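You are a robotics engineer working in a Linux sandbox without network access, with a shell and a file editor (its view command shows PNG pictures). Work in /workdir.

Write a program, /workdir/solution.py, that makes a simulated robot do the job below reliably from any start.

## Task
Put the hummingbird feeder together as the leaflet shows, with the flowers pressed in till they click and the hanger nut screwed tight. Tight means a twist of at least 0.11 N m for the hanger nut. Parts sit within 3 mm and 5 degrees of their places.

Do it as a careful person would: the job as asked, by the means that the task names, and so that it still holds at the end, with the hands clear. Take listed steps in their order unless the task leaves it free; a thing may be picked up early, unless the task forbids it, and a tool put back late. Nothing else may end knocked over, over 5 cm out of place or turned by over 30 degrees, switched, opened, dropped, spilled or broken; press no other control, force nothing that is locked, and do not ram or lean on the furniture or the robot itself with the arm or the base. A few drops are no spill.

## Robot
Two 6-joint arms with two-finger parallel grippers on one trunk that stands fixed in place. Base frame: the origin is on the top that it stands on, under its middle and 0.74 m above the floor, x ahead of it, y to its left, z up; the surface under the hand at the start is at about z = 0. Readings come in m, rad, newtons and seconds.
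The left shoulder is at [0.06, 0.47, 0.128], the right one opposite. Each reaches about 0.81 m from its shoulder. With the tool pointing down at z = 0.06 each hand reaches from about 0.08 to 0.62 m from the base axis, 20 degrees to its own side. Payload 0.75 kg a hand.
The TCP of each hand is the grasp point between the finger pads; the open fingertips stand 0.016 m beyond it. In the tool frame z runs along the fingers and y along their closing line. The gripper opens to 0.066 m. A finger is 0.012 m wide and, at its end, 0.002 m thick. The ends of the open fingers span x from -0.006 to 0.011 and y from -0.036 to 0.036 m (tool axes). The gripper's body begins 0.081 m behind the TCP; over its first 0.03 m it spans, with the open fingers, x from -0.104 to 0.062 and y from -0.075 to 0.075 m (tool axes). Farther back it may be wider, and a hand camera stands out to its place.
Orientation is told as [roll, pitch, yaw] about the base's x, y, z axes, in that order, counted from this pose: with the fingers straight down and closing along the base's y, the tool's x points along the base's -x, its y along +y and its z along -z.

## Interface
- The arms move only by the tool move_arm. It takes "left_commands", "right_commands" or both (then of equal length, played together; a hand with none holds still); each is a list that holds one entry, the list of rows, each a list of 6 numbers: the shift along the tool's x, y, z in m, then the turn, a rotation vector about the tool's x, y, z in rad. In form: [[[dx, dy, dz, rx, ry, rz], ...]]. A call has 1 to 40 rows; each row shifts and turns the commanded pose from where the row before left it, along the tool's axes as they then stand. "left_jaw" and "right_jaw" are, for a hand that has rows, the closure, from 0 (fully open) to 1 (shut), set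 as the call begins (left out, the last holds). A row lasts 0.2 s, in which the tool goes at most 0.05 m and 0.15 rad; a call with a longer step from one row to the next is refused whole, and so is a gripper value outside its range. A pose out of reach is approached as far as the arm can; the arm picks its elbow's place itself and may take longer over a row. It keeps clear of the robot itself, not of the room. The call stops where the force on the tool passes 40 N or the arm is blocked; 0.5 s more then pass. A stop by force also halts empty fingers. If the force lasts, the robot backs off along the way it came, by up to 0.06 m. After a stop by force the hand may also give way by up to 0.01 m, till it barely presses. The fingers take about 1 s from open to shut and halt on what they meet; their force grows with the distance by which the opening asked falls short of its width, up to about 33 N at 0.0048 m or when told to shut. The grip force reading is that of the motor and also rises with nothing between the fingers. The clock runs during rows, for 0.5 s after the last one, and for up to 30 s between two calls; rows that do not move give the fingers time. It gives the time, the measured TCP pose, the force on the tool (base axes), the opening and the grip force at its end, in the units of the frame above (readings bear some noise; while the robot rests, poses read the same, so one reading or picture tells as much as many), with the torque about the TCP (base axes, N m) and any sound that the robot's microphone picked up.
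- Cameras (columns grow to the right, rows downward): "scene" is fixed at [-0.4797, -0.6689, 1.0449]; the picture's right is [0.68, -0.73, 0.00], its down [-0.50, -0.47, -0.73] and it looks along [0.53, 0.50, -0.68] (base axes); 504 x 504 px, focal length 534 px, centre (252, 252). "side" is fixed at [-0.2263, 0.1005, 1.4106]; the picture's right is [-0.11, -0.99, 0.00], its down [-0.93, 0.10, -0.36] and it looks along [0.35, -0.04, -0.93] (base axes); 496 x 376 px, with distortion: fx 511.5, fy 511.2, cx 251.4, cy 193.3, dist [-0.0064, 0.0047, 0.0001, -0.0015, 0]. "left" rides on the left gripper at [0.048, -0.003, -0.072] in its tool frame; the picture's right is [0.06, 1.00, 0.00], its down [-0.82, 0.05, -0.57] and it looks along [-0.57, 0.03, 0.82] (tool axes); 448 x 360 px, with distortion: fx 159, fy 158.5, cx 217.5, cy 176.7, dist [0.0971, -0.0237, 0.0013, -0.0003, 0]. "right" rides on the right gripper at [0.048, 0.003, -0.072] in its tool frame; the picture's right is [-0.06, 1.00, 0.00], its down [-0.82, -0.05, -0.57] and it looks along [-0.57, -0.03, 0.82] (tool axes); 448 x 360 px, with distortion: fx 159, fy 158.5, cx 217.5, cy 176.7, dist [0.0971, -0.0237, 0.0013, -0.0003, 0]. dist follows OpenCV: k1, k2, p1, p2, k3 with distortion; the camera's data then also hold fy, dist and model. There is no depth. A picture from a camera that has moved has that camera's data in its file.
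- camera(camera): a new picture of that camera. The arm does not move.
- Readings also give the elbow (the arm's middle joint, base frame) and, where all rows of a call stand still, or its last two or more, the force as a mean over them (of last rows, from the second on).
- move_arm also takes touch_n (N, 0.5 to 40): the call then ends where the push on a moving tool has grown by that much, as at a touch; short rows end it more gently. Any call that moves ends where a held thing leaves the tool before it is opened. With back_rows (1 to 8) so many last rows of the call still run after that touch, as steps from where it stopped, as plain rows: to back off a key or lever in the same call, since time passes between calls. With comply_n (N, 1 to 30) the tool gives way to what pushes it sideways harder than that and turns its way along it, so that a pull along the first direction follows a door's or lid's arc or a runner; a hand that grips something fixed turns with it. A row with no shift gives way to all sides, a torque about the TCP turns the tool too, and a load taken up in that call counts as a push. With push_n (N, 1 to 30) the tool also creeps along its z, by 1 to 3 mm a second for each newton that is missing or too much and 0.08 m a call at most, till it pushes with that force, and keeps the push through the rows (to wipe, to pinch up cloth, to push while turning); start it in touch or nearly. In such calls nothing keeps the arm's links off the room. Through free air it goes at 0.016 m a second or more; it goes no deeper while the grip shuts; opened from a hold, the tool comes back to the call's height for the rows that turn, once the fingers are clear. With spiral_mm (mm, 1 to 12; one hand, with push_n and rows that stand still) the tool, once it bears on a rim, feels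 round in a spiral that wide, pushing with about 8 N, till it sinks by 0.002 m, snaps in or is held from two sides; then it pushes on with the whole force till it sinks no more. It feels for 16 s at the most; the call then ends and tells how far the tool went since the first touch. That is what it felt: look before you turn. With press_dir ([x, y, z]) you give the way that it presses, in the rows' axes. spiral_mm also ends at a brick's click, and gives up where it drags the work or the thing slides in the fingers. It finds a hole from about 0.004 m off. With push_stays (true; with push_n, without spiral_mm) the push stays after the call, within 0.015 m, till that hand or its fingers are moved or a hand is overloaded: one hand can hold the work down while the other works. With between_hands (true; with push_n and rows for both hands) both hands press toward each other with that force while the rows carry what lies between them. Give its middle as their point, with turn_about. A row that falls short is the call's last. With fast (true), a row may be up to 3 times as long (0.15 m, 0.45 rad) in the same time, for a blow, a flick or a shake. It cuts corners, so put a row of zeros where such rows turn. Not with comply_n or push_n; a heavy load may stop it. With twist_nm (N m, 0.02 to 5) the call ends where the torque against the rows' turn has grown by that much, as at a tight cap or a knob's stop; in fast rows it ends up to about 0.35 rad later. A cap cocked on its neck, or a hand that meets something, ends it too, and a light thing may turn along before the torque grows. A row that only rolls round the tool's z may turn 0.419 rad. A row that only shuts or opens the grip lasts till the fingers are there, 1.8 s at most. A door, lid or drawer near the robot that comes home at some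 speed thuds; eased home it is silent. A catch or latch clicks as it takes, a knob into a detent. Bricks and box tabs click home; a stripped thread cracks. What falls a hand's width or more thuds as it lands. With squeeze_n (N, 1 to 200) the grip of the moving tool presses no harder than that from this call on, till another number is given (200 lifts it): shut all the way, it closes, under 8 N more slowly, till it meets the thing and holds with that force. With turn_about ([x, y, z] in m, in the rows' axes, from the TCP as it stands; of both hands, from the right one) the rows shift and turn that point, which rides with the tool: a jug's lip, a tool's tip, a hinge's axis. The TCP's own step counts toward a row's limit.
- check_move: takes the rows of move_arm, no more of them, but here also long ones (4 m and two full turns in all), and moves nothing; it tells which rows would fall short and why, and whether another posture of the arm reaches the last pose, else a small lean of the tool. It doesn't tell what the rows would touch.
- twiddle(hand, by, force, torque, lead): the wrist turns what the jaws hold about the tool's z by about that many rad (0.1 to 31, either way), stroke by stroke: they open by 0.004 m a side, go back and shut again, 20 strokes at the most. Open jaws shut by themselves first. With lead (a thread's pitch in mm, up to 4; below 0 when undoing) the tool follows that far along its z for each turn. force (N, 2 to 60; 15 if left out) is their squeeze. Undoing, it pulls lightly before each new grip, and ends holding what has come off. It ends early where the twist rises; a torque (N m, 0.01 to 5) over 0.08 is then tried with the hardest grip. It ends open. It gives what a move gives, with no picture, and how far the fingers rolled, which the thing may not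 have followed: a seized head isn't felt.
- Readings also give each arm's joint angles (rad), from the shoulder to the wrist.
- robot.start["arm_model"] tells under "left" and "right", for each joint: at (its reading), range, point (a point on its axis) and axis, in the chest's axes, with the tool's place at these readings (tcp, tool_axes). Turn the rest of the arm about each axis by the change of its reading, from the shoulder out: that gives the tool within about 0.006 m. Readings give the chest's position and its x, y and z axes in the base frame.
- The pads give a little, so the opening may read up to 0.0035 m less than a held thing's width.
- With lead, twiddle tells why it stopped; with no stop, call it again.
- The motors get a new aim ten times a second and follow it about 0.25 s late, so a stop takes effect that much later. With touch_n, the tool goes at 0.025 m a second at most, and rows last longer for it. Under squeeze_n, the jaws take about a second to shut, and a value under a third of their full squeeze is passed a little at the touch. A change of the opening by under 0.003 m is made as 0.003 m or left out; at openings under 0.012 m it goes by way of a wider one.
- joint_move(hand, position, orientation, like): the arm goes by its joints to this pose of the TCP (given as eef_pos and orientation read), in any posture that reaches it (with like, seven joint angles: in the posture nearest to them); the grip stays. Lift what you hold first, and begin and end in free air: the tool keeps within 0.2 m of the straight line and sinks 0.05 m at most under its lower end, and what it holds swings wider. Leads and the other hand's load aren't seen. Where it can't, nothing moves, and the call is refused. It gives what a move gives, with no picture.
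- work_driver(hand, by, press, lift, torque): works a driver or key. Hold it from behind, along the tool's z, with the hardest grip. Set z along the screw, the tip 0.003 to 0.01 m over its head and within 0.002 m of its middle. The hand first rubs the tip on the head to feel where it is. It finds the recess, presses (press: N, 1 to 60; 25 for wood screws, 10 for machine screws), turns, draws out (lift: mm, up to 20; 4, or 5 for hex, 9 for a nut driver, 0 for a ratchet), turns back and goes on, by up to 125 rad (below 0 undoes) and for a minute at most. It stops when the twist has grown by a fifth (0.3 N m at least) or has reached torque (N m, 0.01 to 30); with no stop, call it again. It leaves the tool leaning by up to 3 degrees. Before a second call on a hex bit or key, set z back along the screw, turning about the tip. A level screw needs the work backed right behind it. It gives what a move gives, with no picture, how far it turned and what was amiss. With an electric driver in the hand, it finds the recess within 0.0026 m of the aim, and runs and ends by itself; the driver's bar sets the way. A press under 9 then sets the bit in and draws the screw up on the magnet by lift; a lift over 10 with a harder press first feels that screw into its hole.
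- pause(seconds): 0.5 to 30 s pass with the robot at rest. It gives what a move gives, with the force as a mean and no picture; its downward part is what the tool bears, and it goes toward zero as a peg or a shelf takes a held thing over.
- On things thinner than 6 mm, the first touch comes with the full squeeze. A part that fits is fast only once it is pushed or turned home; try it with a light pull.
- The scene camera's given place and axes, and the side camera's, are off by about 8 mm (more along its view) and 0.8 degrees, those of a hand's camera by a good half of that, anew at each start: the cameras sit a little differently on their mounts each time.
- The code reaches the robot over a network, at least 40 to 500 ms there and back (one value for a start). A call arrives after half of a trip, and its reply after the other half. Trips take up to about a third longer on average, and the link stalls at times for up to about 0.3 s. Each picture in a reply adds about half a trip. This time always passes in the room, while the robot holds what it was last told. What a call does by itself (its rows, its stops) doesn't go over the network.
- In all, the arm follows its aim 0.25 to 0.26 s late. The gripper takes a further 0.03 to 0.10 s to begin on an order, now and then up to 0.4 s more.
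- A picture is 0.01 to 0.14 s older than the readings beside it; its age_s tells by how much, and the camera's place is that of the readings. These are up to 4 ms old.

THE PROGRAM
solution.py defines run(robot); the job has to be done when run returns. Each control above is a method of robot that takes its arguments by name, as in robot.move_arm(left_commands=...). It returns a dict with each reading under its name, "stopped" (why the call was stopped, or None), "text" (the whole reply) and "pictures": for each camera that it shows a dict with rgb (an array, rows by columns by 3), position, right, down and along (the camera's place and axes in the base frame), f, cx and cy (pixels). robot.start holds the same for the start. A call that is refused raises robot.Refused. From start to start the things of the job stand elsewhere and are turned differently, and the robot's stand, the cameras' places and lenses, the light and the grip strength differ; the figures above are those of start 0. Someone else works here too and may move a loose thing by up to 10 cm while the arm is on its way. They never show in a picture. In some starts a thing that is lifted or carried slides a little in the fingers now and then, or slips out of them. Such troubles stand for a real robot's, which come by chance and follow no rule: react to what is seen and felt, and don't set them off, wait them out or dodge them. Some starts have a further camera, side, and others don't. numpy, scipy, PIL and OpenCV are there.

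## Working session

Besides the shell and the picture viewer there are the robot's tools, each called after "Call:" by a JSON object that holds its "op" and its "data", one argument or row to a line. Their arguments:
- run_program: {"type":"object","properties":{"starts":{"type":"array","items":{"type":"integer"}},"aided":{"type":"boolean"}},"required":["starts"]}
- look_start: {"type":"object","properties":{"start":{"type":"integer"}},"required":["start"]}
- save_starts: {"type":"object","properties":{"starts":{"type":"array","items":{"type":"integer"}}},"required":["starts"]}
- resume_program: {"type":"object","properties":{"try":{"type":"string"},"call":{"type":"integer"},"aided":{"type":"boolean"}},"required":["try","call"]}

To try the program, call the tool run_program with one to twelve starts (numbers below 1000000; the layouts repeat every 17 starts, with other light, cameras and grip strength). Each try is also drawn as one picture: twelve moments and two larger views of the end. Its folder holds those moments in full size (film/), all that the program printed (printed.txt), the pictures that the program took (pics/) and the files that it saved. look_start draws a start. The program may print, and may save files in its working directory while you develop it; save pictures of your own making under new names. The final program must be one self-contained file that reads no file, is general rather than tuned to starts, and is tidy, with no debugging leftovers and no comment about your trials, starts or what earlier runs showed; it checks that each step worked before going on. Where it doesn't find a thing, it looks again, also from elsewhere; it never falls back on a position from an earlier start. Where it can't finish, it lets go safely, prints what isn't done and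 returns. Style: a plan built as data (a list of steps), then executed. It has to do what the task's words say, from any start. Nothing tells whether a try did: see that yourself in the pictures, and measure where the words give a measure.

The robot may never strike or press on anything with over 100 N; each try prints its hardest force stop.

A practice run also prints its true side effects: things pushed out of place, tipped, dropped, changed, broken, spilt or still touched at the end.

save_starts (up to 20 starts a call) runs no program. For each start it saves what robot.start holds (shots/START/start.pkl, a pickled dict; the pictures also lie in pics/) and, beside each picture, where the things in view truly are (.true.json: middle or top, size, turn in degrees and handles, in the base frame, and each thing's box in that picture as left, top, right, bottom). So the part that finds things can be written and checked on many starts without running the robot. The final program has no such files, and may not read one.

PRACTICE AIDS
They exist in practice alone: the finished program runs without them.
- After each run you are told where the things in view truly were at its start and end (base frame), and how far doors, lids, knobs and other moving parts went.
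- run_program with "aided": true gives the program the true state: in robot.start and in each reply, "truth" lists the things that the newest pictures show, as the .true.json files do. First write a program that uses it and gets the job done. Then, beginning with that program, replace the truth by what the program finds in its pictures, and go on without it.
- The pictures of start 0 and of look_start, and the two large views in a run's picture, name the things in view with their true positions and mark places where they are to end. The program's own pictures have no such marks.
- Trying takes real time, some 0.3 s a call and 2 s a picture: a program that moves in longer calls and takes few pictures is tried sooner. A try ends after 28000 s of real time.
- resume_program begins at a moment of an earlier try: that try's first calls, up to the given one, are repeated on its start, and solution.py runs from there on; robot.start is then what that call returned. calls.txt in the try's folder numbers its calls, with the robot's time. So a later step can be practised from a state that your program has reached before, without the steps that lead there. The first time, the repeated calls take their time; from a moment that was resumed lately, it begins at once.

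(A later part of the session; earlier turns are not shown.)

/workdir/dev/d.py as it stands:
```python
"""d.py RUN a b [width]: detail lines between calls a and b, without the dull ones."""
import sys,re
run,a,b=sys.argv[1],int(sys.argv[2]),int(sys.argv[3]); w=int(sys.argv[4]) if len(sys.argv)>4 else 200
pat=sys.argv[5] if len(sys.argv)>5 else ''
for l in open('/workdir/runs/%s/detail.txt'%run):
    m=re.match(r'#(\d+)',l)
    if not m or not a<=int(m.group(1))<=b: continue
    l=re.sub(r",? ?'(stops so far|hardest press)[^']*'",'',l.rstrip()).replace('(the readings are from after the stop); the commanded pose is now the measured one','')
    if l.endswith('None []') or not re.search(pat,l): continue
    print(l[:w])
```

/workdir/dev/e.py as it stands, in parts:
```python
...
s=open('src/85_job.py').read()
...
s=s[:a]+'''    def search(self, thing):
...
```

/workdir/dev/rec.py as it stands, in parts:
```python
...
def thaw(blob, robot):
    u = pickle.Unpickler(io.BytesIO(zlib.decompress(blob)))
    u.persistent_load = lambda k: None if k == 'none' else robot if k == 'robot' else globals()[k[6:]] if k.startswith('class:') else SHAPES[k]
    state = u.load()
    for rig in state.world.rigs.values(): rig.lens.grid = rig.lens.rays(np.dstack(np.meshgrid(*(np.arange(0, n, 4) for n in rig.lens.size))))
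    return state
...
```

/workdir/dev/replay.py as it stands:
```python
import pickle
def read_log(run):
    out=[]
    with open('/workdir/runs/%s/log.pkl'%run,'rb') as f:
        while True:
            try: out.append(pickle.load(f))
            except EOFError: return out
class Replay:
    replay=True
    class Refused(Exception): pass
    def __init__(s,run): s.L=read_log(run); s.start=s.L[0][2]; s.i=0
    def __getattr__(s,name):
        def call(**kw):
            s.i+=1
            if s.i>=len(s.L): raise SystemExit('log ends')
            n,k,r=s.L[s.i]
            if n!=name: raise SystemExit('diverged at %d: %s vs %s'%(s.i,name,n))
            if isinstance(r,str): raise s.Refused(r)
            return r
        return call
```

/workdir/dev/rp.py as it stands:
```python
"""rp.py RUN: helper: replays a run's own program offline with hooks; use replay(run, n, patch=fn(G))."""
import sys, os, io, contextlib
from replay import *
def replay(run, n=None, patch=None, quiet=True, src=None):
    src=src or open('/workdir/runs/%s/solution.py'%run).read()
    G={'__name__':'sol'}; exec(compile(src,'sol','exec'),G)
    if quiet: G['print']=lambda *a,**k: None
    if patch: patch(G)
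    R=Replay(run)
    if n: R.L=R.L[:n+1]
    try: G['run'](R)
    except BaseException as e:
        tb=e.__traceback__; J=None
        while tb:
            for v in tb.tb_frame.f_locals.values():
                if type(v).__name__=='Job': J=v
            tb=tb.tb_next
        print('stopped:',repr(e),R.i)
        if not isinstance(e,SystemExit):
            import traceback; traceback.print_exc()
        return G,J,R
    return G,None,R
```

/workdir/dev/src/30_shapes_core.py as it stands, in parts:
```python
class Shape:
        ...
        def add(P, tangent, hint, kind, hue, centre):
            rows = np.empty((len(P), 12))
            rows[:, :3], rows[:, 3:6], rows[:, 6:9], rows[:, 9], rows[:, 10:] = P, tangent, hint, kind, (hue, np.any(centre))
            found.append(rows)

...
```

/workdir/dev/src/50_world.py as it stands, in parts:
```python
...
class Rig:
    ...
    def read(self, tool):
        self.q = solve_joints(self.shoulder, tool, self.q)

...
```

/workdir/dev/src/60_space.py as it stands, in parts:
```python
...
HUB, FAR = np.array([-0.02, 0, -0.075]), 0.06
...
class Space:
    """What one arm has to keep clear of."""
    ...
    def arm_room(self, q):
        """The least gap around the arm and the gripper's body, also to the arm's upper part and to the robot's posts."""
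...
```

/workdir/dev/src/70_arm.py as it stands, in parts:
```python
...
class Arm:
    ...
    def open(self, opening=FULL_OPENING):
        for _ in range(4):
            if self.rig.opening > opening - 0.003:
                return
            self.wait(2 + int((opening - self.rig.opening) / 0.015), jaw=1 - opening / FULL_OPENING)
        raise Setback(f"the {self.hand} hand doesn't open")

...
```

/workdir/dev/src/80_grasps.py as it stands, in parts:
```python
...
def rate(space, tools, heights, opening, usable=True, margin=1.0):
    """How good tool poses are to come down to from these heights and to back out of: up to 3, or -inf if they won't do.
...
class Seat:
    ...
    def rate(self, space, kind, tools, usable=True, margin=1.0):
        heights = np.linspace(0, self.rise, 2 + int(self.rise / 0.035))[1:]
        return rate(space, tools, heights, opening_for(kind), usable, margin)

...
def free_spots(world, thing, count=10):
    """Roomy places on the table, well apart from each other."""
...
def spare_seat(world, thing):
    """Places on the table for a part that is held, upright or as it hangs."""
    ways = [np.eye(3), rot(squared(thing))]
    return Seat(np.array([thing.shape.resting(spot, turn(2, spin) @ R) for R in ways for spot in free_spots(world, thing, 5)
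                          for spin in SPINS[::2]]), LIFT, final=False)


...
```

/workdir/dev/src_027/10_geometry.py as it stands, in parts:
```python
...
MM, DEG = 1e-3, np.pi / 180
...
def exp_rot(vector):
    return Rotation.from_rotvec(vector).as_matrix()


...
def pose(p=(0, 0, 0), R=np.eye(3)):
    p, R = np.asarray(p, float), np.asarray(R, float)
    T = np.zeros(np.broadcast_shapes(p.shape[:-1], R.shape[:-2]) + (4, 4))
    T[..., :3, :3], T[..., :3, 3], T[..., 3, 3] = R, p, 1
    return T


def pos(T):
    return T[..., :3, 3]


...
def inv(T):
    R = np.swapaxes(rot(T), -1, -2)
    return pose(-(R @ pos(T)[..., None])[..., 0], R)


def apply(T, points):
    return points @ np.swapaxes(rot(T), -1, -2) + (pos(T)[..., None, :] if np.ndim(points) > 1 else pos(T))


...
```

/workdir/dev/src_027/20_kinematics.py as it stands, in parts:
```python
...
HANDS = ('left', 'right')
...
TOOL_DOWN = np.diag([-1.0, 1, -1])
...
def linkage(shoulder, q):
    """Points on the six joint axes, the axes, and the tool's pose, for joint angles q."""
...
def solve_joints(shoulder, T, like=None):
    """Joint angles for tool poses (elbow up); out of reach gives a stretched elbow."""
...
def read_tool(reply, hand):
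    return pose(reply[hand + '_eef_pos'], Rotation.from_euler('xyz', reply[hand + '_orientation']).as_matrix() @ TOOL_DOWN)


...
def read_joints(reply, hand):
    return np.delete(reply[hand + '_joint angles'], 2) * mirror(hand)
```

```bash
cd /workdir/dev; python3 d.py 030_start32 330 530 200 | cut -c1-200
```

```text
#333 look left w4.8 ba0.88 co0.83 fl1.00 fl0.62 fl0.89 fl0.81 MISS  basin@left p[ 23.2   0.2 197.3] tilt 0.1 az 81 spin 12.1 sup 0.88/0.70 TRUE [342, 125, 115] foot 0.018 tilt 0
#340 look left w16.7 ba0.83 co0.88 fl1.00 fl0.61 fl0.91 fl0.89 MISS
#340 PUT basin@table p[338.1 133.7  -0. ] tilt 0.0 az 98 spin 10.3 sup 0.83/0.85 TRUE [341, 125, 97] foot 0.0 tilt 0
#340 MOVED FEEDER [0. 0. 0.] 72 basin@table p[338.1 133.7  -0. ] tilt 0.0 az 98 spin 10.3 sup 0.83/0.85 TRUE [341, 125, 97] foot 0.0 tilt 0
#344 look right w47.5 mo0.74 fl0.94 MISS
#344 APPROACH flower@table p[ 317.7 -196.4   -0. ] tilt 0.9 az -162 spin -5.4 sup 0.94/1.00 TRUE [314, -203, 13] foot 0.0 tilt 0 right pitch 36 final True q [0.52 0.49 1.57 0.39 1.56 0.75]
#350 look right w25.3 mo0.72 fl0.91 MISS  flower@right p[-8.   0.1 26.1] tilt 1.3 az -158 spin 21.2 sup 0.91/0.80 TRUE [314, -203, 59] foot 0.046 tilt 0
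#354 look right w25.3 ba0.88 co0.75 fl0.94 fl0.87 fl0.94 fl1.00 fl0.89 MISS  flower@right p[-8.1  0.1 26. ] tilt 0.6 az 52 spin 21.2 sup 0.87/0.63 TRUE [307, 72, 67] foot 0.055 tilt 1
#357 look right w25.3 ba0.90 co0.74 fl0.95 fl0.84 fl0.83 fl1.00 fl0.83 MISS  flower@right p[-8.5  0.2 26.2] tilt 1.0 az 47 spin 21.2 sup 0.84/0.85 TRUE [299, 100, 57] foot 0.045 tilt 1
#360   PECK flower aim [ 0.  0. 12.] got [-0.7  2.2 13.3] False F [-1.6, -1.3, 1.4]
#366   PECK flower aim [ 0.  -0.5 13.3] got [ 0.8 -0.8 10.7] False F [-0.9, -4.3, 4.6]
#368   PECK flower aim [-0.5  0.  13.3] got [-1.   0.4 17.5] False F [-1.7, -6.1, 0.4]
#371 look right w25.3 ba0.84 co0.76 fl0.93 fl0.95 fl0.94 fl0.97 fl0.89 MISS  flower@right p[-7.4 -0.5 32. ] tilt 7.3 az -138 spin 22.2 sup 0.95/0.85 TRUE [298, 101, 56] foot 0.043 tilt 2
#380   PECK flower aim [ 0.   0.  14.9] got [ 0.2 -0.4  7. ] True F [-0.2, 1.5, 1.0]
#383   press 7 True [298.6 110.2  26.4] F [2.6, 4.1, 11.9]
#384   press 12 True [297.2 109.3  26.3] F [4.8, 5.1, 17.8]
#385   press 17 True [296.3 108.7  26.4] F [5.1, 3.4, 22.1]
#386   press 22 True [296.3 108.5  26.3] F [9.0, 7.7, 27.3]
#387   press 28 True [295.9 108.1  26. ] F [9.0, 6.0, 32.5]
#388   press 0 True [295.7 107.9  25.8] F [0.8, 0.3, 0.6]
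#392 look right w37.4 ba0.77 co0.84 fl0.92 fl0.70 fl0.88 fl1.00 fl0.89 MISS
#392 LEFT flower@cover p[-35.3 -28.7  10.1] tilt 1.8 az -4 spin 4.8 sup 0.70/1.00 TRUE [301, 100, 42] foot 0.022 tilt 29
#395 look right w47.3 ba0.76 co0.82 fl0.91 fl0.61 fl1.00 fl0.98 fl1.00 MISS
#395 APPROACH flower@table p[301.6 107.   28.7] tilt 4.8 az 6 spin 2.0 sup 0.61/1.00 TRUE [301, 100, 42] foot 0.022 tilt 29 right pitch 30 final True q [ 1.31  0.61  1.19 -0.44  0.96 -2.25]
#402 look right w25.5 ba0.85 co0.78 fl0.93 fl0.90 fl1.00 fl0.92 fl0.97 MISS  flower@right p[-13.   -4.   26.1] tilt 24.9 az 15 spin 34.6 sup 0.90/0.77 TRUE [301, 100, 87] foot 0.067 tilt 28
#405 look right w25.5 ba0.83 co0.71 sh1.00 fl0.97 fl0.94 fl0.91 fl0.98 fl0.85 MISS  flower@right p[-12.8  -4.7  24.6] tilt 3.4 az -21 spin 32.7 sup 0.94/0.81 TRUE [273, 84, 73] foot 0.059 tilt 5
#408 look right w25.5 ba0.84 co0.69 sh0.98 fl0.99 fl0.99 fl0.91 fl0.96 fl0.87 MISS  flower@right p[-12.7  -4.9  24.4] tilt 1.3 az -23 spin 32.2 sup 0.99/0.79 TRUE [299, 100, 59] foot 0.046 tilt 2
#408 SETBACK the flower can't be put in its place as it is held ['plant', 'bring', 'carry', 'best_frame']
#411 look right w25.5 ba0.82 co0.77 sh0.67 fl0.93 fl0.95 fl0.89 fl0.90 MISS  flower@right p[-12.8  -4.9  24.2] tilt 2.0 az -30 spin 32.1 sup 0.95/0.77 TRUE [299, 99, 105] foot 0.091 tilt 2
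#411 SETBACK the flower can't be put in its place as it is held ['recover', 'carry', 'best_frame']
#414 look right w25.5 ba0.70 co0.73 sh0.56 tu0.90 fl0.96 fl0.78 fl0.83 MISS  flower@right p[-12.9  -4.8  24.2] tilt 2.0 az -34 spin 32.1 sup 0.96/0.81 TRUE [300, 98, 150] foot 0.137 tilt 2
#414 SETBACK the flower can't be put in its place as it is held ['recover', 'carry', 'best_frame']
#417 look right w25.5 ba0.75 co0.92 tu0.82 fl0.95 fl0.87 MISS mo flower@right p[-13.   -4.8  24.3] tilt 2.4 az -36 spin 32.1 sup 0.95/0.77 TRUE [300, 98, 196] foot 0.183 tilt 2
#417 SETBACK the flower can't be put in its place as it is held ['recover', 'carry', 'best_frame']
#418   t=717.0 move_arm None ['heard: thud']
#421 look right w47.5 ba0.78 co0.82 st0.94 tu0.83 fl0.77 fl0.74 MISS mo,fl flower@right p[-13.   -4.7  24.3] tilt 18.7 az 48 spin 32.1 sup None TRUE [350, 78, 33] foot 0.02 tilt 0
#425 look left w16.7 ba0.77 co0.83 sh1.00 fl1.00 fl0.77 fl0.83 fl0.91 MISS mo,fl
#428 look left w16.7 ba0.75 co0.70 sh0.88 fl0.91 MISS mo,fl
#431 look left w16.7 ba0.89 co0.93 sh1.00 MISS mo,fl
#434 look left w16.7 ba0.80 co0.93 sh1.00 fl1.00 fl0.90 fl0.94 MISS mo,fl
#437 look left w16.7 ba0.76 co0.93 st0.98 tu0.80 fl1.00 fl0.78 fl0.85 fl0.87 MISS mo,fl
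#440 look left w16.7 ba0.75 st1.00 tu0.78 MISS mo,fl
#443 look left w16.7 st0.93 MISS mo,fl
#446 look left w16.7  MISS mo,fl
#449 look left w16.7 ba0.76 co0.84 sh0.99 fl0.86 fl0.82 fl0.76 fl0.78 MISS mo,fl
#452 look left w16.7 ba0.77 co0.86 tu0.74 fl0.87 fl0.72 fl0.82 fl0.83 MISS mo,fl
#455 look left w16.7 ba0.71 co0.86 sh0.93 fl0.77 fl0.59 fl0.81 MISS mo,fl
#459 look right w47.5 ba0.76 sh1.00 mo0.72 MISS fl flower@right p[-13.1  -4.6  24.3] tilt 55.7 az -166 spin 32.1 sup None TRUE [350, 78, 33] foot 0.02 tilt 0
#462 look right w47.5 ba0.72 co0.82 nu0.91 fl0.85 MISS fl flower@right p[-13.1  -4.6  24.3] tilt 47.6 az -31 spin 32.1 sup None TRUE [383, -222, 13] foot -0.005 tilt 90
#465 look right w47.5 ba0.77 nu0.95 MISS fl flower@right p[-13.1  -4.6  24.3] tilt 57.3 az -17 spin 32.1 sup None TRUE [383, -222, 13] foot -0.005 tilt 90
#468 look right w47.5  MISS fl flower@right p[-13.1  -4.6  24.3] tilt 39.9 az -70 spin 32.1 sup None TRUE [383, -222, 13] foot -0.005 tilt 90
#471 look right w47.5 mo0.89 MISS fl flower@right p[-13.1  -4.6  24.3] tilt 62.7 az 173 spin 32.1 sup None TRUE [383, -222, 13] foot -0.005 tilt 90
#474 look right w47.5 sh1.00 mo0.70 MISS fl flower@right p[-13.1  -4.6  24.3] tilt 29.4 az 135 spin 32.1 sup None TRUE [383, -222, 13] foot -0.005 tilt 90
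#477 look right w47.5 ba0.77 sh0.99 nu1.00 MISS fl flower@right p[-13.1  -4.6  24.3] tilt 26.3 az 57 spin 32.1 sup None TRUE [383, -222, 13] foot -0.005 tilt 90
#480 look right w47.5 ba0.91 co0.69 sh0.97 mo0.75 MISS fl flower@right p[-13.1  -4.6  24.3] tilt 65.0 az -142 spin 32.1 sup None TRUE [383, -222, 13] foot -0.005 tilt 90
#480 SETBACK the flower isn't to be seen ['plant', 'bring', 'grip', 'g', 'approach', 'find']
#485 look right w59.4 ba0.83 sh0.97 mo0.58 MISS fl
#488 look right w59.4 mo0.96 nu0.89 MISS fl
#491 look right w59.4 sh1.00 mo0.77 MISS fl
#494 look right w59.4 sh1.00 mo0.56 MISS fl
#497 look right w59.4 ba0.62 co0.64 sh0.88 mo0.59 MISS fl
#500 look right w59.4 ba0.77 co0.94 sh1.00 mo0.83 MISS fl
#503 look right w59.4 ba0.72 nu0.91 fl0.88 MISS fl
#506 look right w59.4 nu0.95 MISS fl
#509 look right w59.4 ba0.97 mo0.71 MISS fl
#512 look right w59.4 mo0.79 MISS fl
#515 look right w59.4 sh1.00 fl0.77 MISS
#518 look right w37.4 sh1.00 mo0.83 fl0.70 MISS
#521 look right w37.4 mo0.80 fl0.81 MISS
#524 look right w37.4 ba0.59 co0.61 sh0.98 mo0.78 fl0.72 MISS
#524 STUDY False flower@table p[ 380.9 -225.     8.9] tilt 82.7 az 61 spin 0.2 sup 0.72/1.00 TRUE [383, -222, 13] foot -0.005 tilt 90
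#527 look right w37.4 sh0.98 mo0.80 fl0.86 MISS
#527 SETBACK the flower has no room for the fingers ['plant', 'bring', 'grip', 'g', 'approach', 'best_stopover']
#527 SETBACK the flower has no room for the fingers ['plant', 'bring', 'grip', 'g', 'approach', 'best_stopover']
#527 SETBACK the flower has no room for the fingers ['plant', 'bring', 'grip', 'g', 'approach', 'best_stopover']
#527 STEP press in flower 5 of 5 False t 964.8 real 429 cpu 46
```

```bash
cd /workdir/dev; cat > aims.py <<'EOF'
"""aims(run): list of (n, hand, aim before, aim after, q before, q after, rows, force, time)"""
from sn import *
from replay import read_log
def aims(run):
    L=[x for x in read_log(run) if not isinstance(x[2],str)]; S=L[0][2]; out=[]
    sh={h:np.round(np.add(S['arm_model'][h]['point'][1],S['chest position']),3) for h in HANDS}
    A={h:None for h in HANDS}; Q={h:read_joints(S,h) for h in HANDS}
    for n,(name,kw,r) in enumerate(L):
        if name=='joint_move':
            h=kw['hand']; T=pose(np.array(kw['position']),Rotation.from_euler('xyz',kw['orientation']).as_matrix()@TOOL_DOWN.T)
            Q[h]=solve_joints(sh[h],read_tool(r,h),read_joints(r,h)); A[h]=solve_joints(sh[h],T,Q[h])
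        if name!='move_arm': continue
        h='left' if 'left_commands' in kw else 'right'; rows=np.array(kw[h+'_commands'][0]); q=solve_joints(sh[h],read_tool(r,h),read_joints(r,h))
        if A[h] is not None:
            T=linkage(sh[h],A[h])[2]
            for row in rows: T=T@pose(row[:3],exp_rot(row[3:]))
            a=solve_joints(sh[h],T,q)
            out.append((n,h,A[h],a,Q[h],q,len(rows),np.array(r[h+'_force']),r['time'])); A[h]=a
            if r['stopped'] or 'out of reach' in r['text']: A[h]=None
        Q[h]=q
    return out
if __name__=='__main__':
    import sys
    np.set_printoptions(precision=1,suppress=True,linewidth=220,formatter={'float':lambda v:'%6.1f'%v})
    for n,h,a0,a,q0,q,k,F,t in aims(sys.argv[1]):
        if int(sys.argv[2])<=n<=int(sys.argv[3]): print(n,h[0],'%2d'%k,'%.1f'%t,'pull',(a-q0)*1e3,'moved',(q-q0)*1e3,'lag',(a-q)*1e3,'Fz',F[2])
EOF
python3 aims.py 030_start24 440 468; python3 aims.py 030_start32 356 382
```

```text
440 r  9 697.5 pull [  21.4 -169.4  469.7  -25.5 -290.0  188.7] moved [  22.9 -134.7  476.0  -21.3 -290.7  193.1] lag [  -1.5  -34.8   -6.3   -4.2    0.8   -4.5] Fz -1.0
441 r  1 698.4 pull [  -1.5  -34.8   -6.3   -4.2    0.8   -4.5] moved [   0.1   -0.6    0.8   -0.0   -0.1    0.2] lag [  -1.6  -34.2   -7.1   -4.2    0.8   -4.7] Fz -1.3
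443 r  1 700.1 pull [ -20.8  -36.5    4.5   30.3  -20.4  -30.7] moved [  -8.0   -1.8   10.1   29.2  -17.9  -16.1] lag [ -12.8  -34.7   -5.6    1.0   -2.4  -14.6] Fz -0.8
444 r  1 701.2 pull [ -13.5  -10.6   -1.5   -9.8  -12.5    5.0] moved [  -4.4   -1.5   12.5   -3.6  -18.3    8.1] lag [  -9.1   -9.1  -14.0   -6.3    5.8   -3.2] Fz 0.0
445 r  1 702.2 pull [   0.9   -6.5  -14.6   -8.5   -0.6  -14.8] moved [   0.6   -0.1    0.3   -3.3   -3.8   -5.3] lag [   0.3   -6.4  -14.9   -5.2    3.2   -9.5] Fz 0.8
446 r  1 703.2 pull [   0.2   -4.2   -7.8   -5.1   -1.2    4.4] moved [  -0.3    2.8   -1.2    0.3    4.8   -3.7] lag [   0.5   -7.1   -6.6   -5.4   -6.0    8.0] Fz 2.0
447 r  1 704.2 pull [   0.4   -3.7   -6.1   -5.8   -8.2    9.9] moved [   0.5    0.0    1.1   -2.4   -1.9    4.2] lag [  -0.1   -3.7   -7.2   -3.4   -6.3    5.7] Fz 3.9
448 r  4 705.7 pull [   1.7  -34.7  -35.5    7.7   21.2  -19.6] moved [   0.1   -8.0   -2.3    9.2   11.1   -9.5] lag [   1.6  -26.7  -33.2   -1.5   10.1  -10.1] Fz -3.0
449 r  1 706.7 pull [   2.0   -3.0  -31.2  -11.6   -1.9    7.2] moved [   1.0    2.0  -13.8   -1.1    1.3    2.5] lag [   0.9   -5.0  -17.4  -10.6   -3.3    4.7] Fz 0.6
450 r  4 708.2 pull [   2.0  -38.9  -18.3  -11.1   24.8  -18.6] moved [  -0.0   -6.8   -1.0   -4.8   23.2   -9.0] lag [   2.0  -32.1  -17.2   -6.3    1.6   -9.6] Fz -3.5
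451 r  1 709.2 pull [   2.3   -9.4  -10.7    3.5   -9.7    7.6] moved [   2.8    0.8   -1.8    5.7   -5.1    9.8] lag [  -0.6  -10.2   -8.8   -2.2   -4.6   -2.1] Fz 0.7
452 r  1 710.1 pull [ -10.3   -7.7   -6.6   -9.7   -8.1   -2.1] moved [   0.0   -1.0    1.7   -2.6   -7.4   -0.7] lag [ -10.3   -6.7   -8.3   -7.1   -0.7   -1.4] Fz 1.7
453 r  4 711.6 pull [ -10.4  -38.0  -40.9    3.2   23.0  -21.4] moved [  -1.1   -4.5  -21.0    7.8   21.6  -14.5] lag [  -9.3  -33.5  -19.9   -4.6    1.4   -6.8] Fz -3.4
454 r  1 712.6 pull [  -9.3  -33.5  -19.9   -4.6    1.4   -6.8] moved [  -0.2   -1.5    1.4   -0.1   -2.0   -0.2] lag [  -9.1  -32.0  -21.3   -4.5    3.4   -6.6] Fz -3.5
456 r  1 714.3 pull [ -16.8  -42.5    8.2   14.3  -10.7  -22.3] moved [  -9.1   -9.1   10.7   19.6   -7.7  -18.9] lag [  -7.6  -33.5   -2.5   -5.3   -3.0   -3.4] Fz 0.7
457 r  1 715.2 pull [   3.0  -33.2   -0.3  -12.2   -3.7    9.8] moved [   1.2   -2.3    2.9   -6.4    0.4    6.2] lag [   1.8  -30.9   -3.2   -5.8   -4.0    3.6] Fz -1.6
458 r  1 716.2 pull [   2.6   -7.7   -0.2   -1.4   -8.1    7.3] moved [   1.1    1.4    1.6    1.6   -2.0    2.1] lag [   1.4   -9.0   -1.8   -3.1   -6.1    5.1] Fz 1.1
459 r  1 717.1 pull [   1.0   -6.7    0.8   -2.6  -10.0    7.7] moved [   0.1    6.1   -1.3    1.4   -3.2    2.3] lag [   0.9  -12.9    2.1   -4.0   -6.8    5.4] Fz 0.7
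460 r  1 718.1 pull [   0.3  -10.1    3.8  -10.9  -10.0    8.1] moved [   0.0    0.8    3.0   -0.7   -7.3    0.4] lag [   0.3  -10.9    0.8  -10.2   -2.7    7.6] Fz 1.2
461 r  1 719.1 pull [  -0.3   -9.3    4.7  -10.9   -7.9    9.7] moved [  -0.0    3.2   -0.4   -0.4   -1.4    3.2] lag [  -0.3  -12.6    5.1  -10.5   -6.6    6.5] Fz 1.8
462 r  1 720.0 pull [  -0.8   -9.8    7.0  -11.0   -9.8    9.4] moved [   0.1   -0.6    5.0   -0.9   -8.2    1.7] lag [  -0.9   -9.2    2.0  -10.2   -1.7    7.7] Fz 2.9
463 r  1 721.0 pull [  -1.5   -7.9    6.4  -11.0   -7.5    9.9] moved [   0.1    3.7   -0.7   -0.4   -1.0    0.9] lag [  -1.7  -11.6    7.1  -10.6   -6.4    9.0] Fz 1.4
464 r  1 721.9 pull [  -2.5   -8.8    8.8  -11.1   -9.6   11.5] moved [  -0.1    2.5    0.9   -0.5   -2.4    2.7] lag [  -2.4  -11.3    7.9  -10.6   -7.2    8.8] Fz 1.6
465 r  1 722.9 pull [  -3.1   -8.8   10.1  -11.2  -10.9   11.5] moved [  -0.4   -0.0   13.7   -1.8   -8.3    4.6] lag [  -2.7   -8.8   -3.6   -9.4   -2.6    6.9] Fz 2.1
466 r  1 723.8 pull [  -9.4   -8.3   -4.4   -9.7   -3.6   -6.9] moved [  -0.5   -0.6    2.1   -0.4   -4.6    0.5] lag [  -8.9   -7.7   -6.6   -9.3    1.0   -7.4] Fz 1.0
467 r  1 724.8 pull [  -9.7   -5.7   -6.4   -9.8   -3.7   -7.1] moved [  -1.6    0.8   -0.8   -0.1   -1.8    0.4] lag [  -8.1   -6.5   -5.6   -9.6   -1.9   -7.5] Fz 1.1
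468 r  3 726.1 pull [  -3.0    1.8    2.6   63.6    1.3   -0.4] moved [  -6.0   -0.2    2.6   38.8   -5.9    0.8] lag [   3.0    2.0    0.0   24.8    7.2   -1.2] Fz 9.7
356 r  1 627.6 pull [   4.4   -7.7  -18.6   -4.9   -2.1    9.0] moved [   0.3    0.5   -1.3    0.3    0.8   -0.3] lag [   4.1   -8.2  -17.3   -5.2   -2.9    9.3] Fz 1.0
358 r  4 630.0 pull [   6.3   -1.8   20.5  -31.6  -40.9   42.2] moved [   2.7    5.4   33.0  -35.9  -43.9   47.0] lag [   3.6   -7.3  -12.6    4.3    3.1   -4.8] Fz 1.4
359 r  1 631.0 pull [   3.3   -1.9  -24.5    0.4   -3.9   -5.8] moved [   1.3    6.8   -4.6   -0.5    2.2   -3.1] lag [   2.0   -8.8  -19.9    0.9   -6.1   -2.7] Fz 1.0
360 r  1 632.1 pull [  -7.5   -4.7  -19.2   -1.0  -10.9    5.3] moved [   0.4    0.2    0.1   -6.3  -12.8    7.0] lag [  -7.9   -4.9  -19.3    5.3    1.9   -1.7] Fz 1.4
361 r  4 633.8 pull [  -8.6  -39.8  -25.8   21.3   21.9  -24.5] moved [  -1.6   -3.9  -10.9   15.2   27.7  -13.5] lag [  -6.9  -35.9  -15.0    6.1   -5.8  -11.0] Fz -2.3
362 r  1 634.9 pull [  -7.3  -35.0    1.0   -4.3  -16.9    3.1] moved [  -0.3   -0.8    4.2   -5.3  -11.9    3.3] lag [  -7.0  -34.2   -3.2    1.0   -5.0   -0.2] Fz -1.6
363 r  1 635.9 pull [  -7.3   -7.2    0.9   -2.1  -11.3    3.4] moved [  -1.9   -0.7   11.0    0.5  -14.0    2.9] lag [  -5.4   -6.5  -10.1   -2.6    2.7    0.5] Fz 1.2
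364 r  1 637.0 pull [  -4.4   -3.2   -9.4   -6.7    3.7    3.4] moved [  -0.3    2.4    0.4   -4.1    4.7    5.4] lag [  -4.1   -5.6   -9.8   -2.6   -1.0   -1.9] Fz 1.9
365 r  1 638.0 pull [   4.8   -2.2   -8.8   -5.5   -8.1    3.0] moved [   1.2    2.7    0.8   -5.3    0.5    1.4] lag [   3.6   -4.9   -9.6   -0.2   -8.6    1.6] Fz 1.8
366 r  1 639.0 pull [   4.3   -1.8   -6.4   -2.8  -11.5    5.5] moved [   0.4    0.9    0.3   -3.5   -3.9   -0.6] lag [   3.9   -2.7   -6.7    0.6   -7.6    6.2] Fz 4.6
367 r  4 640.7 pull [   5.2  -41.1  -32.7   22.1   20.6  -24.3] moved [   1.1   -8.3   -6.8   16.9   10.4  -14.2] lag [   4.0  -32.8  -25.8    5.3   10.2  -10.0] Fz -3.4
368 r  1 641.7 pull [   3.9   -4.5  -26.6   -5.9   -1.5    4.7] moved [   0.3   -0.3   -2.3   -0.9    0.9    5.1] lag [   3.6   -4.1  -24.2   -5.1   -2.5   -0.4] Fz 0.4
369 r  4 643.3 pull [   3.6  -42.0  -32.5   16.0   22.2  -24.9] moved [   0.8   -6.9   -8.7   12.4   20.7  -18.5] lag [   2.7  -35.1  -23.8    3.6    1.5   -6.4] Fz -3.4
370 r  1 644.4 pull [   2.7  -35.1  -23.8    3.6    1.5   -6.4] moved [   0.3    0.4   -2.4    1.0    1.8   -1.3] lag [   2.4  -35.4  -21.4    2.6   -0.4   -5.0] Fz -2.4
372 r  4 646.8 pull [ -31.6   39.2 -168.5  170.6  156.0 -177.3] moved [ -24.7   45.8 -146.3  169.0  154.5 -168.3] lag [  -7.0   -6.6  -22.1    1.5    1.5   -9.0] Fz -0.4
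373 r  1 647.8 pull [  -7.4   -5.8   -8.8   -5.8   -4.6   -9.4] moved [  -0.8    2.8   -0.5   -4.4   -3.2   -6.7] lag [  -6.6   -8.6   -8.3   -1.4   -1.5   -2.6] Fz 1.8
374 r  1 648.8 pull [  -6.5   -6.2   -4.8   -0.8   -5.4    7.4] moved [  -1.2    0.6    4.3    0.6   -5.1    2.3] lag [  -5.3   -6.8   -9.1   -1.4   -0.3    5.1] Fz 1.2
375 r  1 649.8 pull [   4.4   -4.1   -5.5   -2.4   -4.9    9.6] moved [   0.6    2.8    3.1   -5.3   -0.8    7.4] lag [   3.8   -6.9   -8.6    2.8   -4.1    2.2] Fz 1.6
376 r  1 650.8 pull [   4.8   -4.0   -6.0    4.9   -9.3    6.5] moved [   2.5    4.5   -1.2   -0.8   -1.1    7.2] lag [   2.2   -8.5   -4.8    5.7   -8.1   -0.7] Fz 1.2
377 r  1 651.9 pull [  -7.3   -6.2   -1.4    6.3  -13.7    0.2] moved [   0.1    0.6    5.7    3.0  -11.8    0.1] lag [  -7.4   -6.8   -7.0    3.3   -1.9    0.2] Fz 1.4
378 r  1 652.9 pull [  -8.5   -5.0   -2.3   -4.4   -6.9    2.8] moved [  -1.2    1.3    6.2   -4.2   -4.2    6.7] lag [  -7.2   -6.4   -8.5   -0.1   -2.8   -3.9] Fz 2.2
379 r  1 653.9 pull [  -7.6   -3.9   -5.8   -1.9   -7.3   -4.8] moved [  -0.5    1.4    3.0   -0.9   -6.5   -1.6] lag [  -7.1   -5.3   -8.8   -1.0   -0.9   -3.2] Fz 2.3
380 r  1 654.9 pull [  -7.1   -2.6   -6.0   -2.1   -5.0    0.6] moved [  -0.3   -0.1    6.8   -2.7   -5.3    0.5] lag [  -6.8   -2.5  -12.7    0.7    0.3    0.1] Fz 1.0
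381 r  1 656.0 pull [  -6.7   -0.1  -23.6    1.1   -2.7    2.1] moved [   0.2    3.4   -4.6    0.3    1.1   -0.5] lag [  -6.8   -3.5  -19.0    0.8   -3.9    2.6] Fz 2.1
382 r  1 657.0 pull [  -6.8    0.0   -5.7    0.2   -7.5    6.2] moved [  -0.4    0.3    2.1   -1.8  -11.7    6.0] lag [  -6.4   -0.3   -7.8    2.0    4.2    0.2] Fz 6.9
```

```bash
cd /workdir/dev; cat > t43.py <<'EOF'
import re,glob,sys,numpy as np,collections
R=collections.defaultdict(list)
for f in sorted(glob.glob('/workdir/runs/%s*/detail.txt'%sys.argv[1])):
    for l in open(f):
        m=re.match(r'#(\d+)\s+PECK (\w+) aim \[(.*?)\] got \[(.*?)\] (\w+) F \[(.*?)\]',l)
        if m: R[m[2],m[5]].append((f.split('/')[3][9:],int(m[1]),np.array(m[3].split(),float),np.array(m[4].split(),float),np.array(m[6].split(','),float)))
for k in sorted(R):
    v=R[k]; lat=[np.linalg.norm((x[3]-x[2])[:2]) for x in v]
    print(k,len(v),'lat med %.1f p90 %.1f'%(np.median(lat),np.percentile(lat,90)),'Fz',np.round(np.percentile([x[4][2] for x in v],[0,10,50,90,100]),1))
    if k[1]=='False': print('    ',' '.join('%s#%d:z%.1f/F%.1f'%(x[0],x[1],x[3][2],x[4][2]) for x in v))
EOF
python3 t43.py 030
```

```text
('cover', 'False') 13 lat med 1.0 p90 1.6 Fz [-2.3  1.1  5.6  9.3 10.9]
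     1#80:z177.0/F-2.3 16#85:z151.1/F6.4 16#90:z151.3/F7.8 16#109:z5.9/F4.8 20#80:z150.6/F4.8 24#82:z149.4/F5.0 24#86:z154.0/F2.0 24#95:z149.7/F9.4 24#103:z151.9/F0.9 32#84:z152.0/F10.9 9#80:z151.3/F6.4 9#85:z151.2/F5.6 9#90:z150.9/F8.9
('cover', 'True') 36 lat med 0.5 p90 1.2 Fz [-0.3  0.4  1.2  2.2  2.8]
('flower', 'False') 60 lat med 1.2 p90 2.1 Fz [-0.7  0.5  5.4  8.9 11.8]
     1#199:z13.0/F1.3 1#203:z13.0/F2.2 1#205:z17.0/F-0.1 1#212:z22.2/F1.6 1#215:z27.7/F0.7 1#218:z36.3/F0.9 1#342:z11.2/F9.7 1#346:z11.1/F10.0 1#353:z11.3/F8.8 12#322:z11.4/F5.4 16#177:z11.9/F6.0 16#181:z11.8/F6.5 16#254:z8.9/F2.1 16#258:z12.5/F1.3 16#260:z18.2/F0.0 16#266:z30.5/F0.1 16#269:z32.6/F2.7 20#129:z16.8/F1.5 20#133:z16.7/F1.4 20#137:z20.0/F2.0 20#143:z26.5/F0.5 20#147:z29.0/F-0.7 20#150:z35.1/F1.0 20#204:z10.8/F5.2 20#209:z10.6/F5.3 20#215:z10.8/F4.6 20#319:z11.1/F5.7 24#154:z8.8/F2.5 24#157:z12.0/F6.9 24#159:z17.4/F-0.6 24#323:z9.9/F7.9 24#328:z10.1/F7.4 24#334:z10.2/F7.3 24#343:z9.9/F5.8 24#348:z10.0/F6.3 24#354:z10.0/F5.9 24#364:z10.4/F8.0 24#370:z10.2/F5.6 24#376:z10.0/F6.4 24#447:z10.0/F3.9 24#449:z17.3/F0.6 24#452:z21.7/F1.7 25#164:z10.5/F5.4 25#168:z10.9/F4.9 28#327:z13.1/F5.7 32#136:z12.0/F7.6 32#141:z12.3/F7.4 32#284:z12.0/F11.8 32#288:z11.9/F9.3 32#293:z12.2/F6.9 32#302:z12.1/F7.9 32#360:z13.3/F1.4 32#366:z10.7/F4.6 32#368:z17.5/F0.4 5#165:z10.4/F8.8 5#208:z10.6/F7.0 6#173:z11.9/F9.3 9#175:z11.7/F5.7 9#179:z12.0/F9.3 9#184:z11.8/F7.5
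('flower', 'True') 60 lat med 0.7 p90 1.6 Fz [-0.9  0.5  1.6  2.4  3.2]
('moat', 'False') 1 lat med 0.6 p90 0.6 Fz [2.8 2.8 2.8 2.8 2.8]
     28#528:z13.2/F2.8
('moat', 'True') 20 lat med 0.4 p90 1.0 Fz [-0.6  0.3  1.8  2.7  3. ]
('nut', 'False') 10 lat med 0.6 p90 1.0 Fz [ 1.3  3.8  9.  11.2 11.2]
     1#722:z7.8/F9.8 12#605:z8.3/F4.1 16#835:z7.2/F5.9 2#590:z16.7/F11.2 20#633:z9.0/F8.1 20#641:z4.5/F1.3 25#598:z7.9/F9.8 28#623:z8.6/F9.9 5#617:z7.2/F11.2 9#638:z8.4/F4.5
('nut', 'True') 9 lat med 0.5 p90 1.4 Fz [1.  1.3 2.3 3.7 5.5]
('shade', 'True') 20 lat med 0.6 p90 0.9 Fz [0.5 0.6 1.6 2.1 2.4]
('stopper', 'False') 15 lat med 1.0 p90 1.2 Fz [-1.2  0.6  6.1  8.6  9.7]
     1#450:z17.8/F0.0 1#452:z26.5/F-1.2 16#493:z4.9/F6.2 16#499:z4.7/F7.6 16#505:z4.6/F6.1 16#515:z3.4/F5.3 16#521:z3.4/F9.7 16#527:z3.3/F4.3 16#537:z2.7/F6.5 16#544:z2.7/F8.7 16#550:z3.2/F6.6 16#560:z2.3/F4.7 16#567:z2.4/F5.0 16#575:z2.0/F8.5 6#364:z65.0/F1.6
('stopper', 'True') 35 lat med 0.4 p90 0.8 Fz [-0.8  0.8  2.   3.   5.1]
('tube', 'False') 2 lat med 1.9 p90 2.7 Fz [-0.5  0.1  2.6  5.1  5.7]
     1#406:z13.4/F5.7 5#367:z21.7/F-0.5
('tube', 'True') 10 lat med 0.8 p90 1.4 Fz [1.  1.2 1.5 1.9 2. ]
```

```bash
cd /workdir/dev; cat > grab.py <<'EOF'
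"""grab.py RUN n out: replays a run with its own program up to call n and freezes the job."""
from rp import *
import sys
run,n=sys.argv[1],int(sys.argv[2])
G,J,R=replay(run,n)
open('/workdir/dev/snaps/%s_%d.bin'%(run,n),'wb').write(G['freeze'](J))
EOF
(time python3 grab.py 030_start6 484 > o1.txt 2>&1 &); time python3 grab.py 030_start24 476 | tail -1; tail -1 o1.txt; (python3 grab.py 030_start32 527 > o1.txt 2>&1 &); python3 grab.py 030_start32 408 | tail -1; ls snaps | grep 030
```

```text
stopped: SystemExit('log ends') 477
stopped: SystemExit('log ends') 485
stopped: SystemExit('log ends') 409
030_start24_476.bin
030_start32_408.bin
030_start6_484.bin
real	1m8.583s
user	1m6.966s
sys	0m0.557s

real	2m7.723s
user	2m45.143s
sys	0m0.553s
```

```bash
cd /workdir/dev; cat > t44.py <<'EOF'
from sn import *
from aims import aims
np.set_printoptions(precision=3,suppress=True,linewidth=220)
J=thaw(open('snaps/030_start6_484.bin','rb').read(),None); W=J.world; arm=J.arms['right']; t=W['nut']
print(free_spots(W,t,5)); s=spare_seat(W,t); tools=s.frames@inv(t.local)
print('roll',np.abs(tools[:,2,1]).round(2)[::15],'pitch',(np.arctan2(tools[:,2,0],-tools[:,2,2])/DEG)[::15])
print(np.isfinite(s.rate(Space(W,arm.rig,[t]),'nut',tools,margin=.3)).reshape(-1,15).sum(1))
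for n,h,a0,a,q0,q,k,F,tt in aims('030_start6'):
    if 479<=n<=482: print(n,k,a0,a,q0,q)
L=read_log('030_start6'); L=[x for x in L if not isinstance(x[2],str)]
a0=[x for x in aims('030_start6') if x[0]==481][0][2]; T=linkage(arm.rig.shoulder,a0)[2]; q=a0; sp=Space(W,arm.rig)
for row in np.array(L[481][1]['right_commands'][0])[:12]:
    T=T@pose(row[:3],exp_rot(row[3:])); q=solve_joints(arm.rig.shoulder,T,q); P=linkage(arm.rig.shoulder,q)[0]
    print(q,pos(T),'hub',apply(T,HUB),'wrist',P[3],'room %.3f'%sp.arm_room(q[None])[0], 'axes x',T[:3,0],'z',T[:3,2])
print(L[481][2]['text'][:600])
EOF
python3 t44.py
```

```text
[array([0.2  , 0.12 , 0.012]), array([0.14 , 0.08 , 0.012]), array([0.32 , 0.12 , 0.012]), array([0.26 , 0.16 , 0.012]), array([ 0.36 , -0.14 ,  0.012])]
roll [0.01 0.01 0.01 0.01 0.01 0.57 0.57 0.57 0.57 0.57] pitch [126.974 126.974 126.974 126.974 126.974  19.983  19.983  19.983  19.983  19.983]
[0 0 0 0 0 0 0 0 0 0]
480 19 [ 2.426 -0.074  2.365 -0.407  1.383 -0.422] [ 1.92   0.148  1.165 -0.359  1.771 -1.481] [ 2.421 -0.064  2.388 -0.414  1.374 -0.422] [ 1.92   0.151  1.193 -0.359  1.765 -1.482]
481 15 [ 1.92   0.148  1.165 -0.359  1.771 -1.481] [ 1.393  0.646  0.724 -0.318  1.158 -2.534] [ 1.92   0.151  1.193 -0.359  1.765 -1.482] [ 1.753  0.313  1.046 -0.344  1.577 -1.805]
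[ 1.901  0.165  1.145 -0.366  1.742 -1.519] [-0.007 -0.057  0.305] hub [-0.049 -0.074  0.368] wrist [-0.069 -0.094  0.491] room 0.060 axes x [0.926 0.166 0.34 ] z [ 0.31   0.183 -0.933]
[ 1.861  0.203  1.112 -0.359  1.696 -1.599] [ 0.003 -0.036  0.3  ] hub [-0.038 -0.056  0.363] wrist [-0.057 -0.078  0.486] room 0.060 axes x [0.915 0.21  0.344] z [ 0.301  0.209 -0.93 ]
[ 1.821  0.241  1.079 -0.355  1.65  -1.679] [ 0.015 -0.016  0.295] hub [-0.025 -0.039  0.357] wrist [-0.044 -0.063  0.48 ] room 0.059 axes x [0.901 0.251 0.354] z [ 0.298  0.236 -0.925]
[ 1.781  0.279  1.046 -0.352  1.604 -1.759] [0.029 0.004 0.29 ] hub [-0.011 -0.022  0.351] wrist [-0.03  -0.049  0.473] room 0.051 axes x [0.883 0.291 0.368] z [ 0.296  0.264 -0.918]
[ 1.741  0.316  1.013 -0.348  1.558 -1.839] [0.044 0.023 0.285] hub [ 0.005 -0.005  0.345] wrist [-0.015 -0.035  0.466] room 0.045 axes x [0.862 0.329 0.386] z [ 0.296  0.291 -0.91 ]
[ 1.701  0.354  0.98  -0.345  1.512 -1.919] [0.061 0.041 0.279] hub [0.022 0.01  0.339] wrist [ 0.001 -0.022  0.459] room 0.043 axes x [0.838 0.364 0.407] z [ 0.299  0.319 -0.9  ]
[ 1.661  0.392  0.946 -0.341  1.466 -1.999] [0.079 0.059 0.274] hub [0.04  0.025 0.332] wrist [ 0.018 -0.01   0.451] room 0.043 axes x [0.81  0.397 0.431] z [ 0.303  0.346 -0.888]
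[ 1.621  0.43   0.913 -0.338  1.42  -2.079] [0.098 0.075 0.269] hub [0.059 0.039 0.325] wrist [0.036 0.001 0.443] room 0.048 axes x [0.78  0.427 0.458] z [ 0.309  0.372 -0.875]
[ 1.581  0.468  0.88  -0.334  1.374 -2.159] [0.119 0.091 0.263] hub [0.08  0.052 0.318] wrist [0.055 0.011 0.435] room 0.056 axes x [0.746 0.455 0.486] z [ 0.318  0.398 -0.86 ]
[ 1.541  0.506  0.847 -0.331  1.328 -2.238] [0.14  0.105 0.258] hub [0.101 0.063 0.311] wrist [0.075 0.02  0.426] room 0.060 axes x [0.709 0.48  0.516] z [ 0.328  0.423 -0.844]
[ 1.501  0.544  0.814 -0.327  1.282 -2.318] [0.163 0.118 0.252] hub [0.124 0.074 0.303] wrist [0.095 0.028 0.417] room 0.060 axes x [0.669 0.503 0.547] z [ 0.34   0.447 -0.827]
[ 1.461  0.582  0.781 -0.324  1.236 -2.398] [0.186 0.129 0.247] hub [0.147 0.083 0.296] wrist [0.116 0.035 0.408] room 0.060 axes x [0.626 0.523 0.579] z [ 0.354  0.47  -0.808]
time: 793.6
left_eef_pos: [0.2545, 0.5231, 0.3381]
left_orientation: [-0.007, -0.513, 0.255]
left_force: [-0.8, 0.1, 0.5]
left_ft_torque: [-0.03, -0.01, 0.01]
left_grip_width: 0.066
left_grip_force: 0.0
left_joint angles: [-0.29, -0.775, 0.0, 1.906, 0.023, 1.499, -0.033]
left_elbow: [-0.1009, 0.422, 0.384]
right_eef_pos: [0.0393, 0.0148, 0.2741]
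right_orientation: [-0.132, 0.377, -2.789]
right_force: [0.3, -7.0, -5.7]
right_ft_torque: [-0.02, -0.02, -0.09]
right_grip_width: 0.0268
right_grip_force: 33.3
right_joint angles: [1.752, 0.311, 0.0, 1.049, -0.346, 1.574, -1.805]
right_elbow: [0.033, 
```

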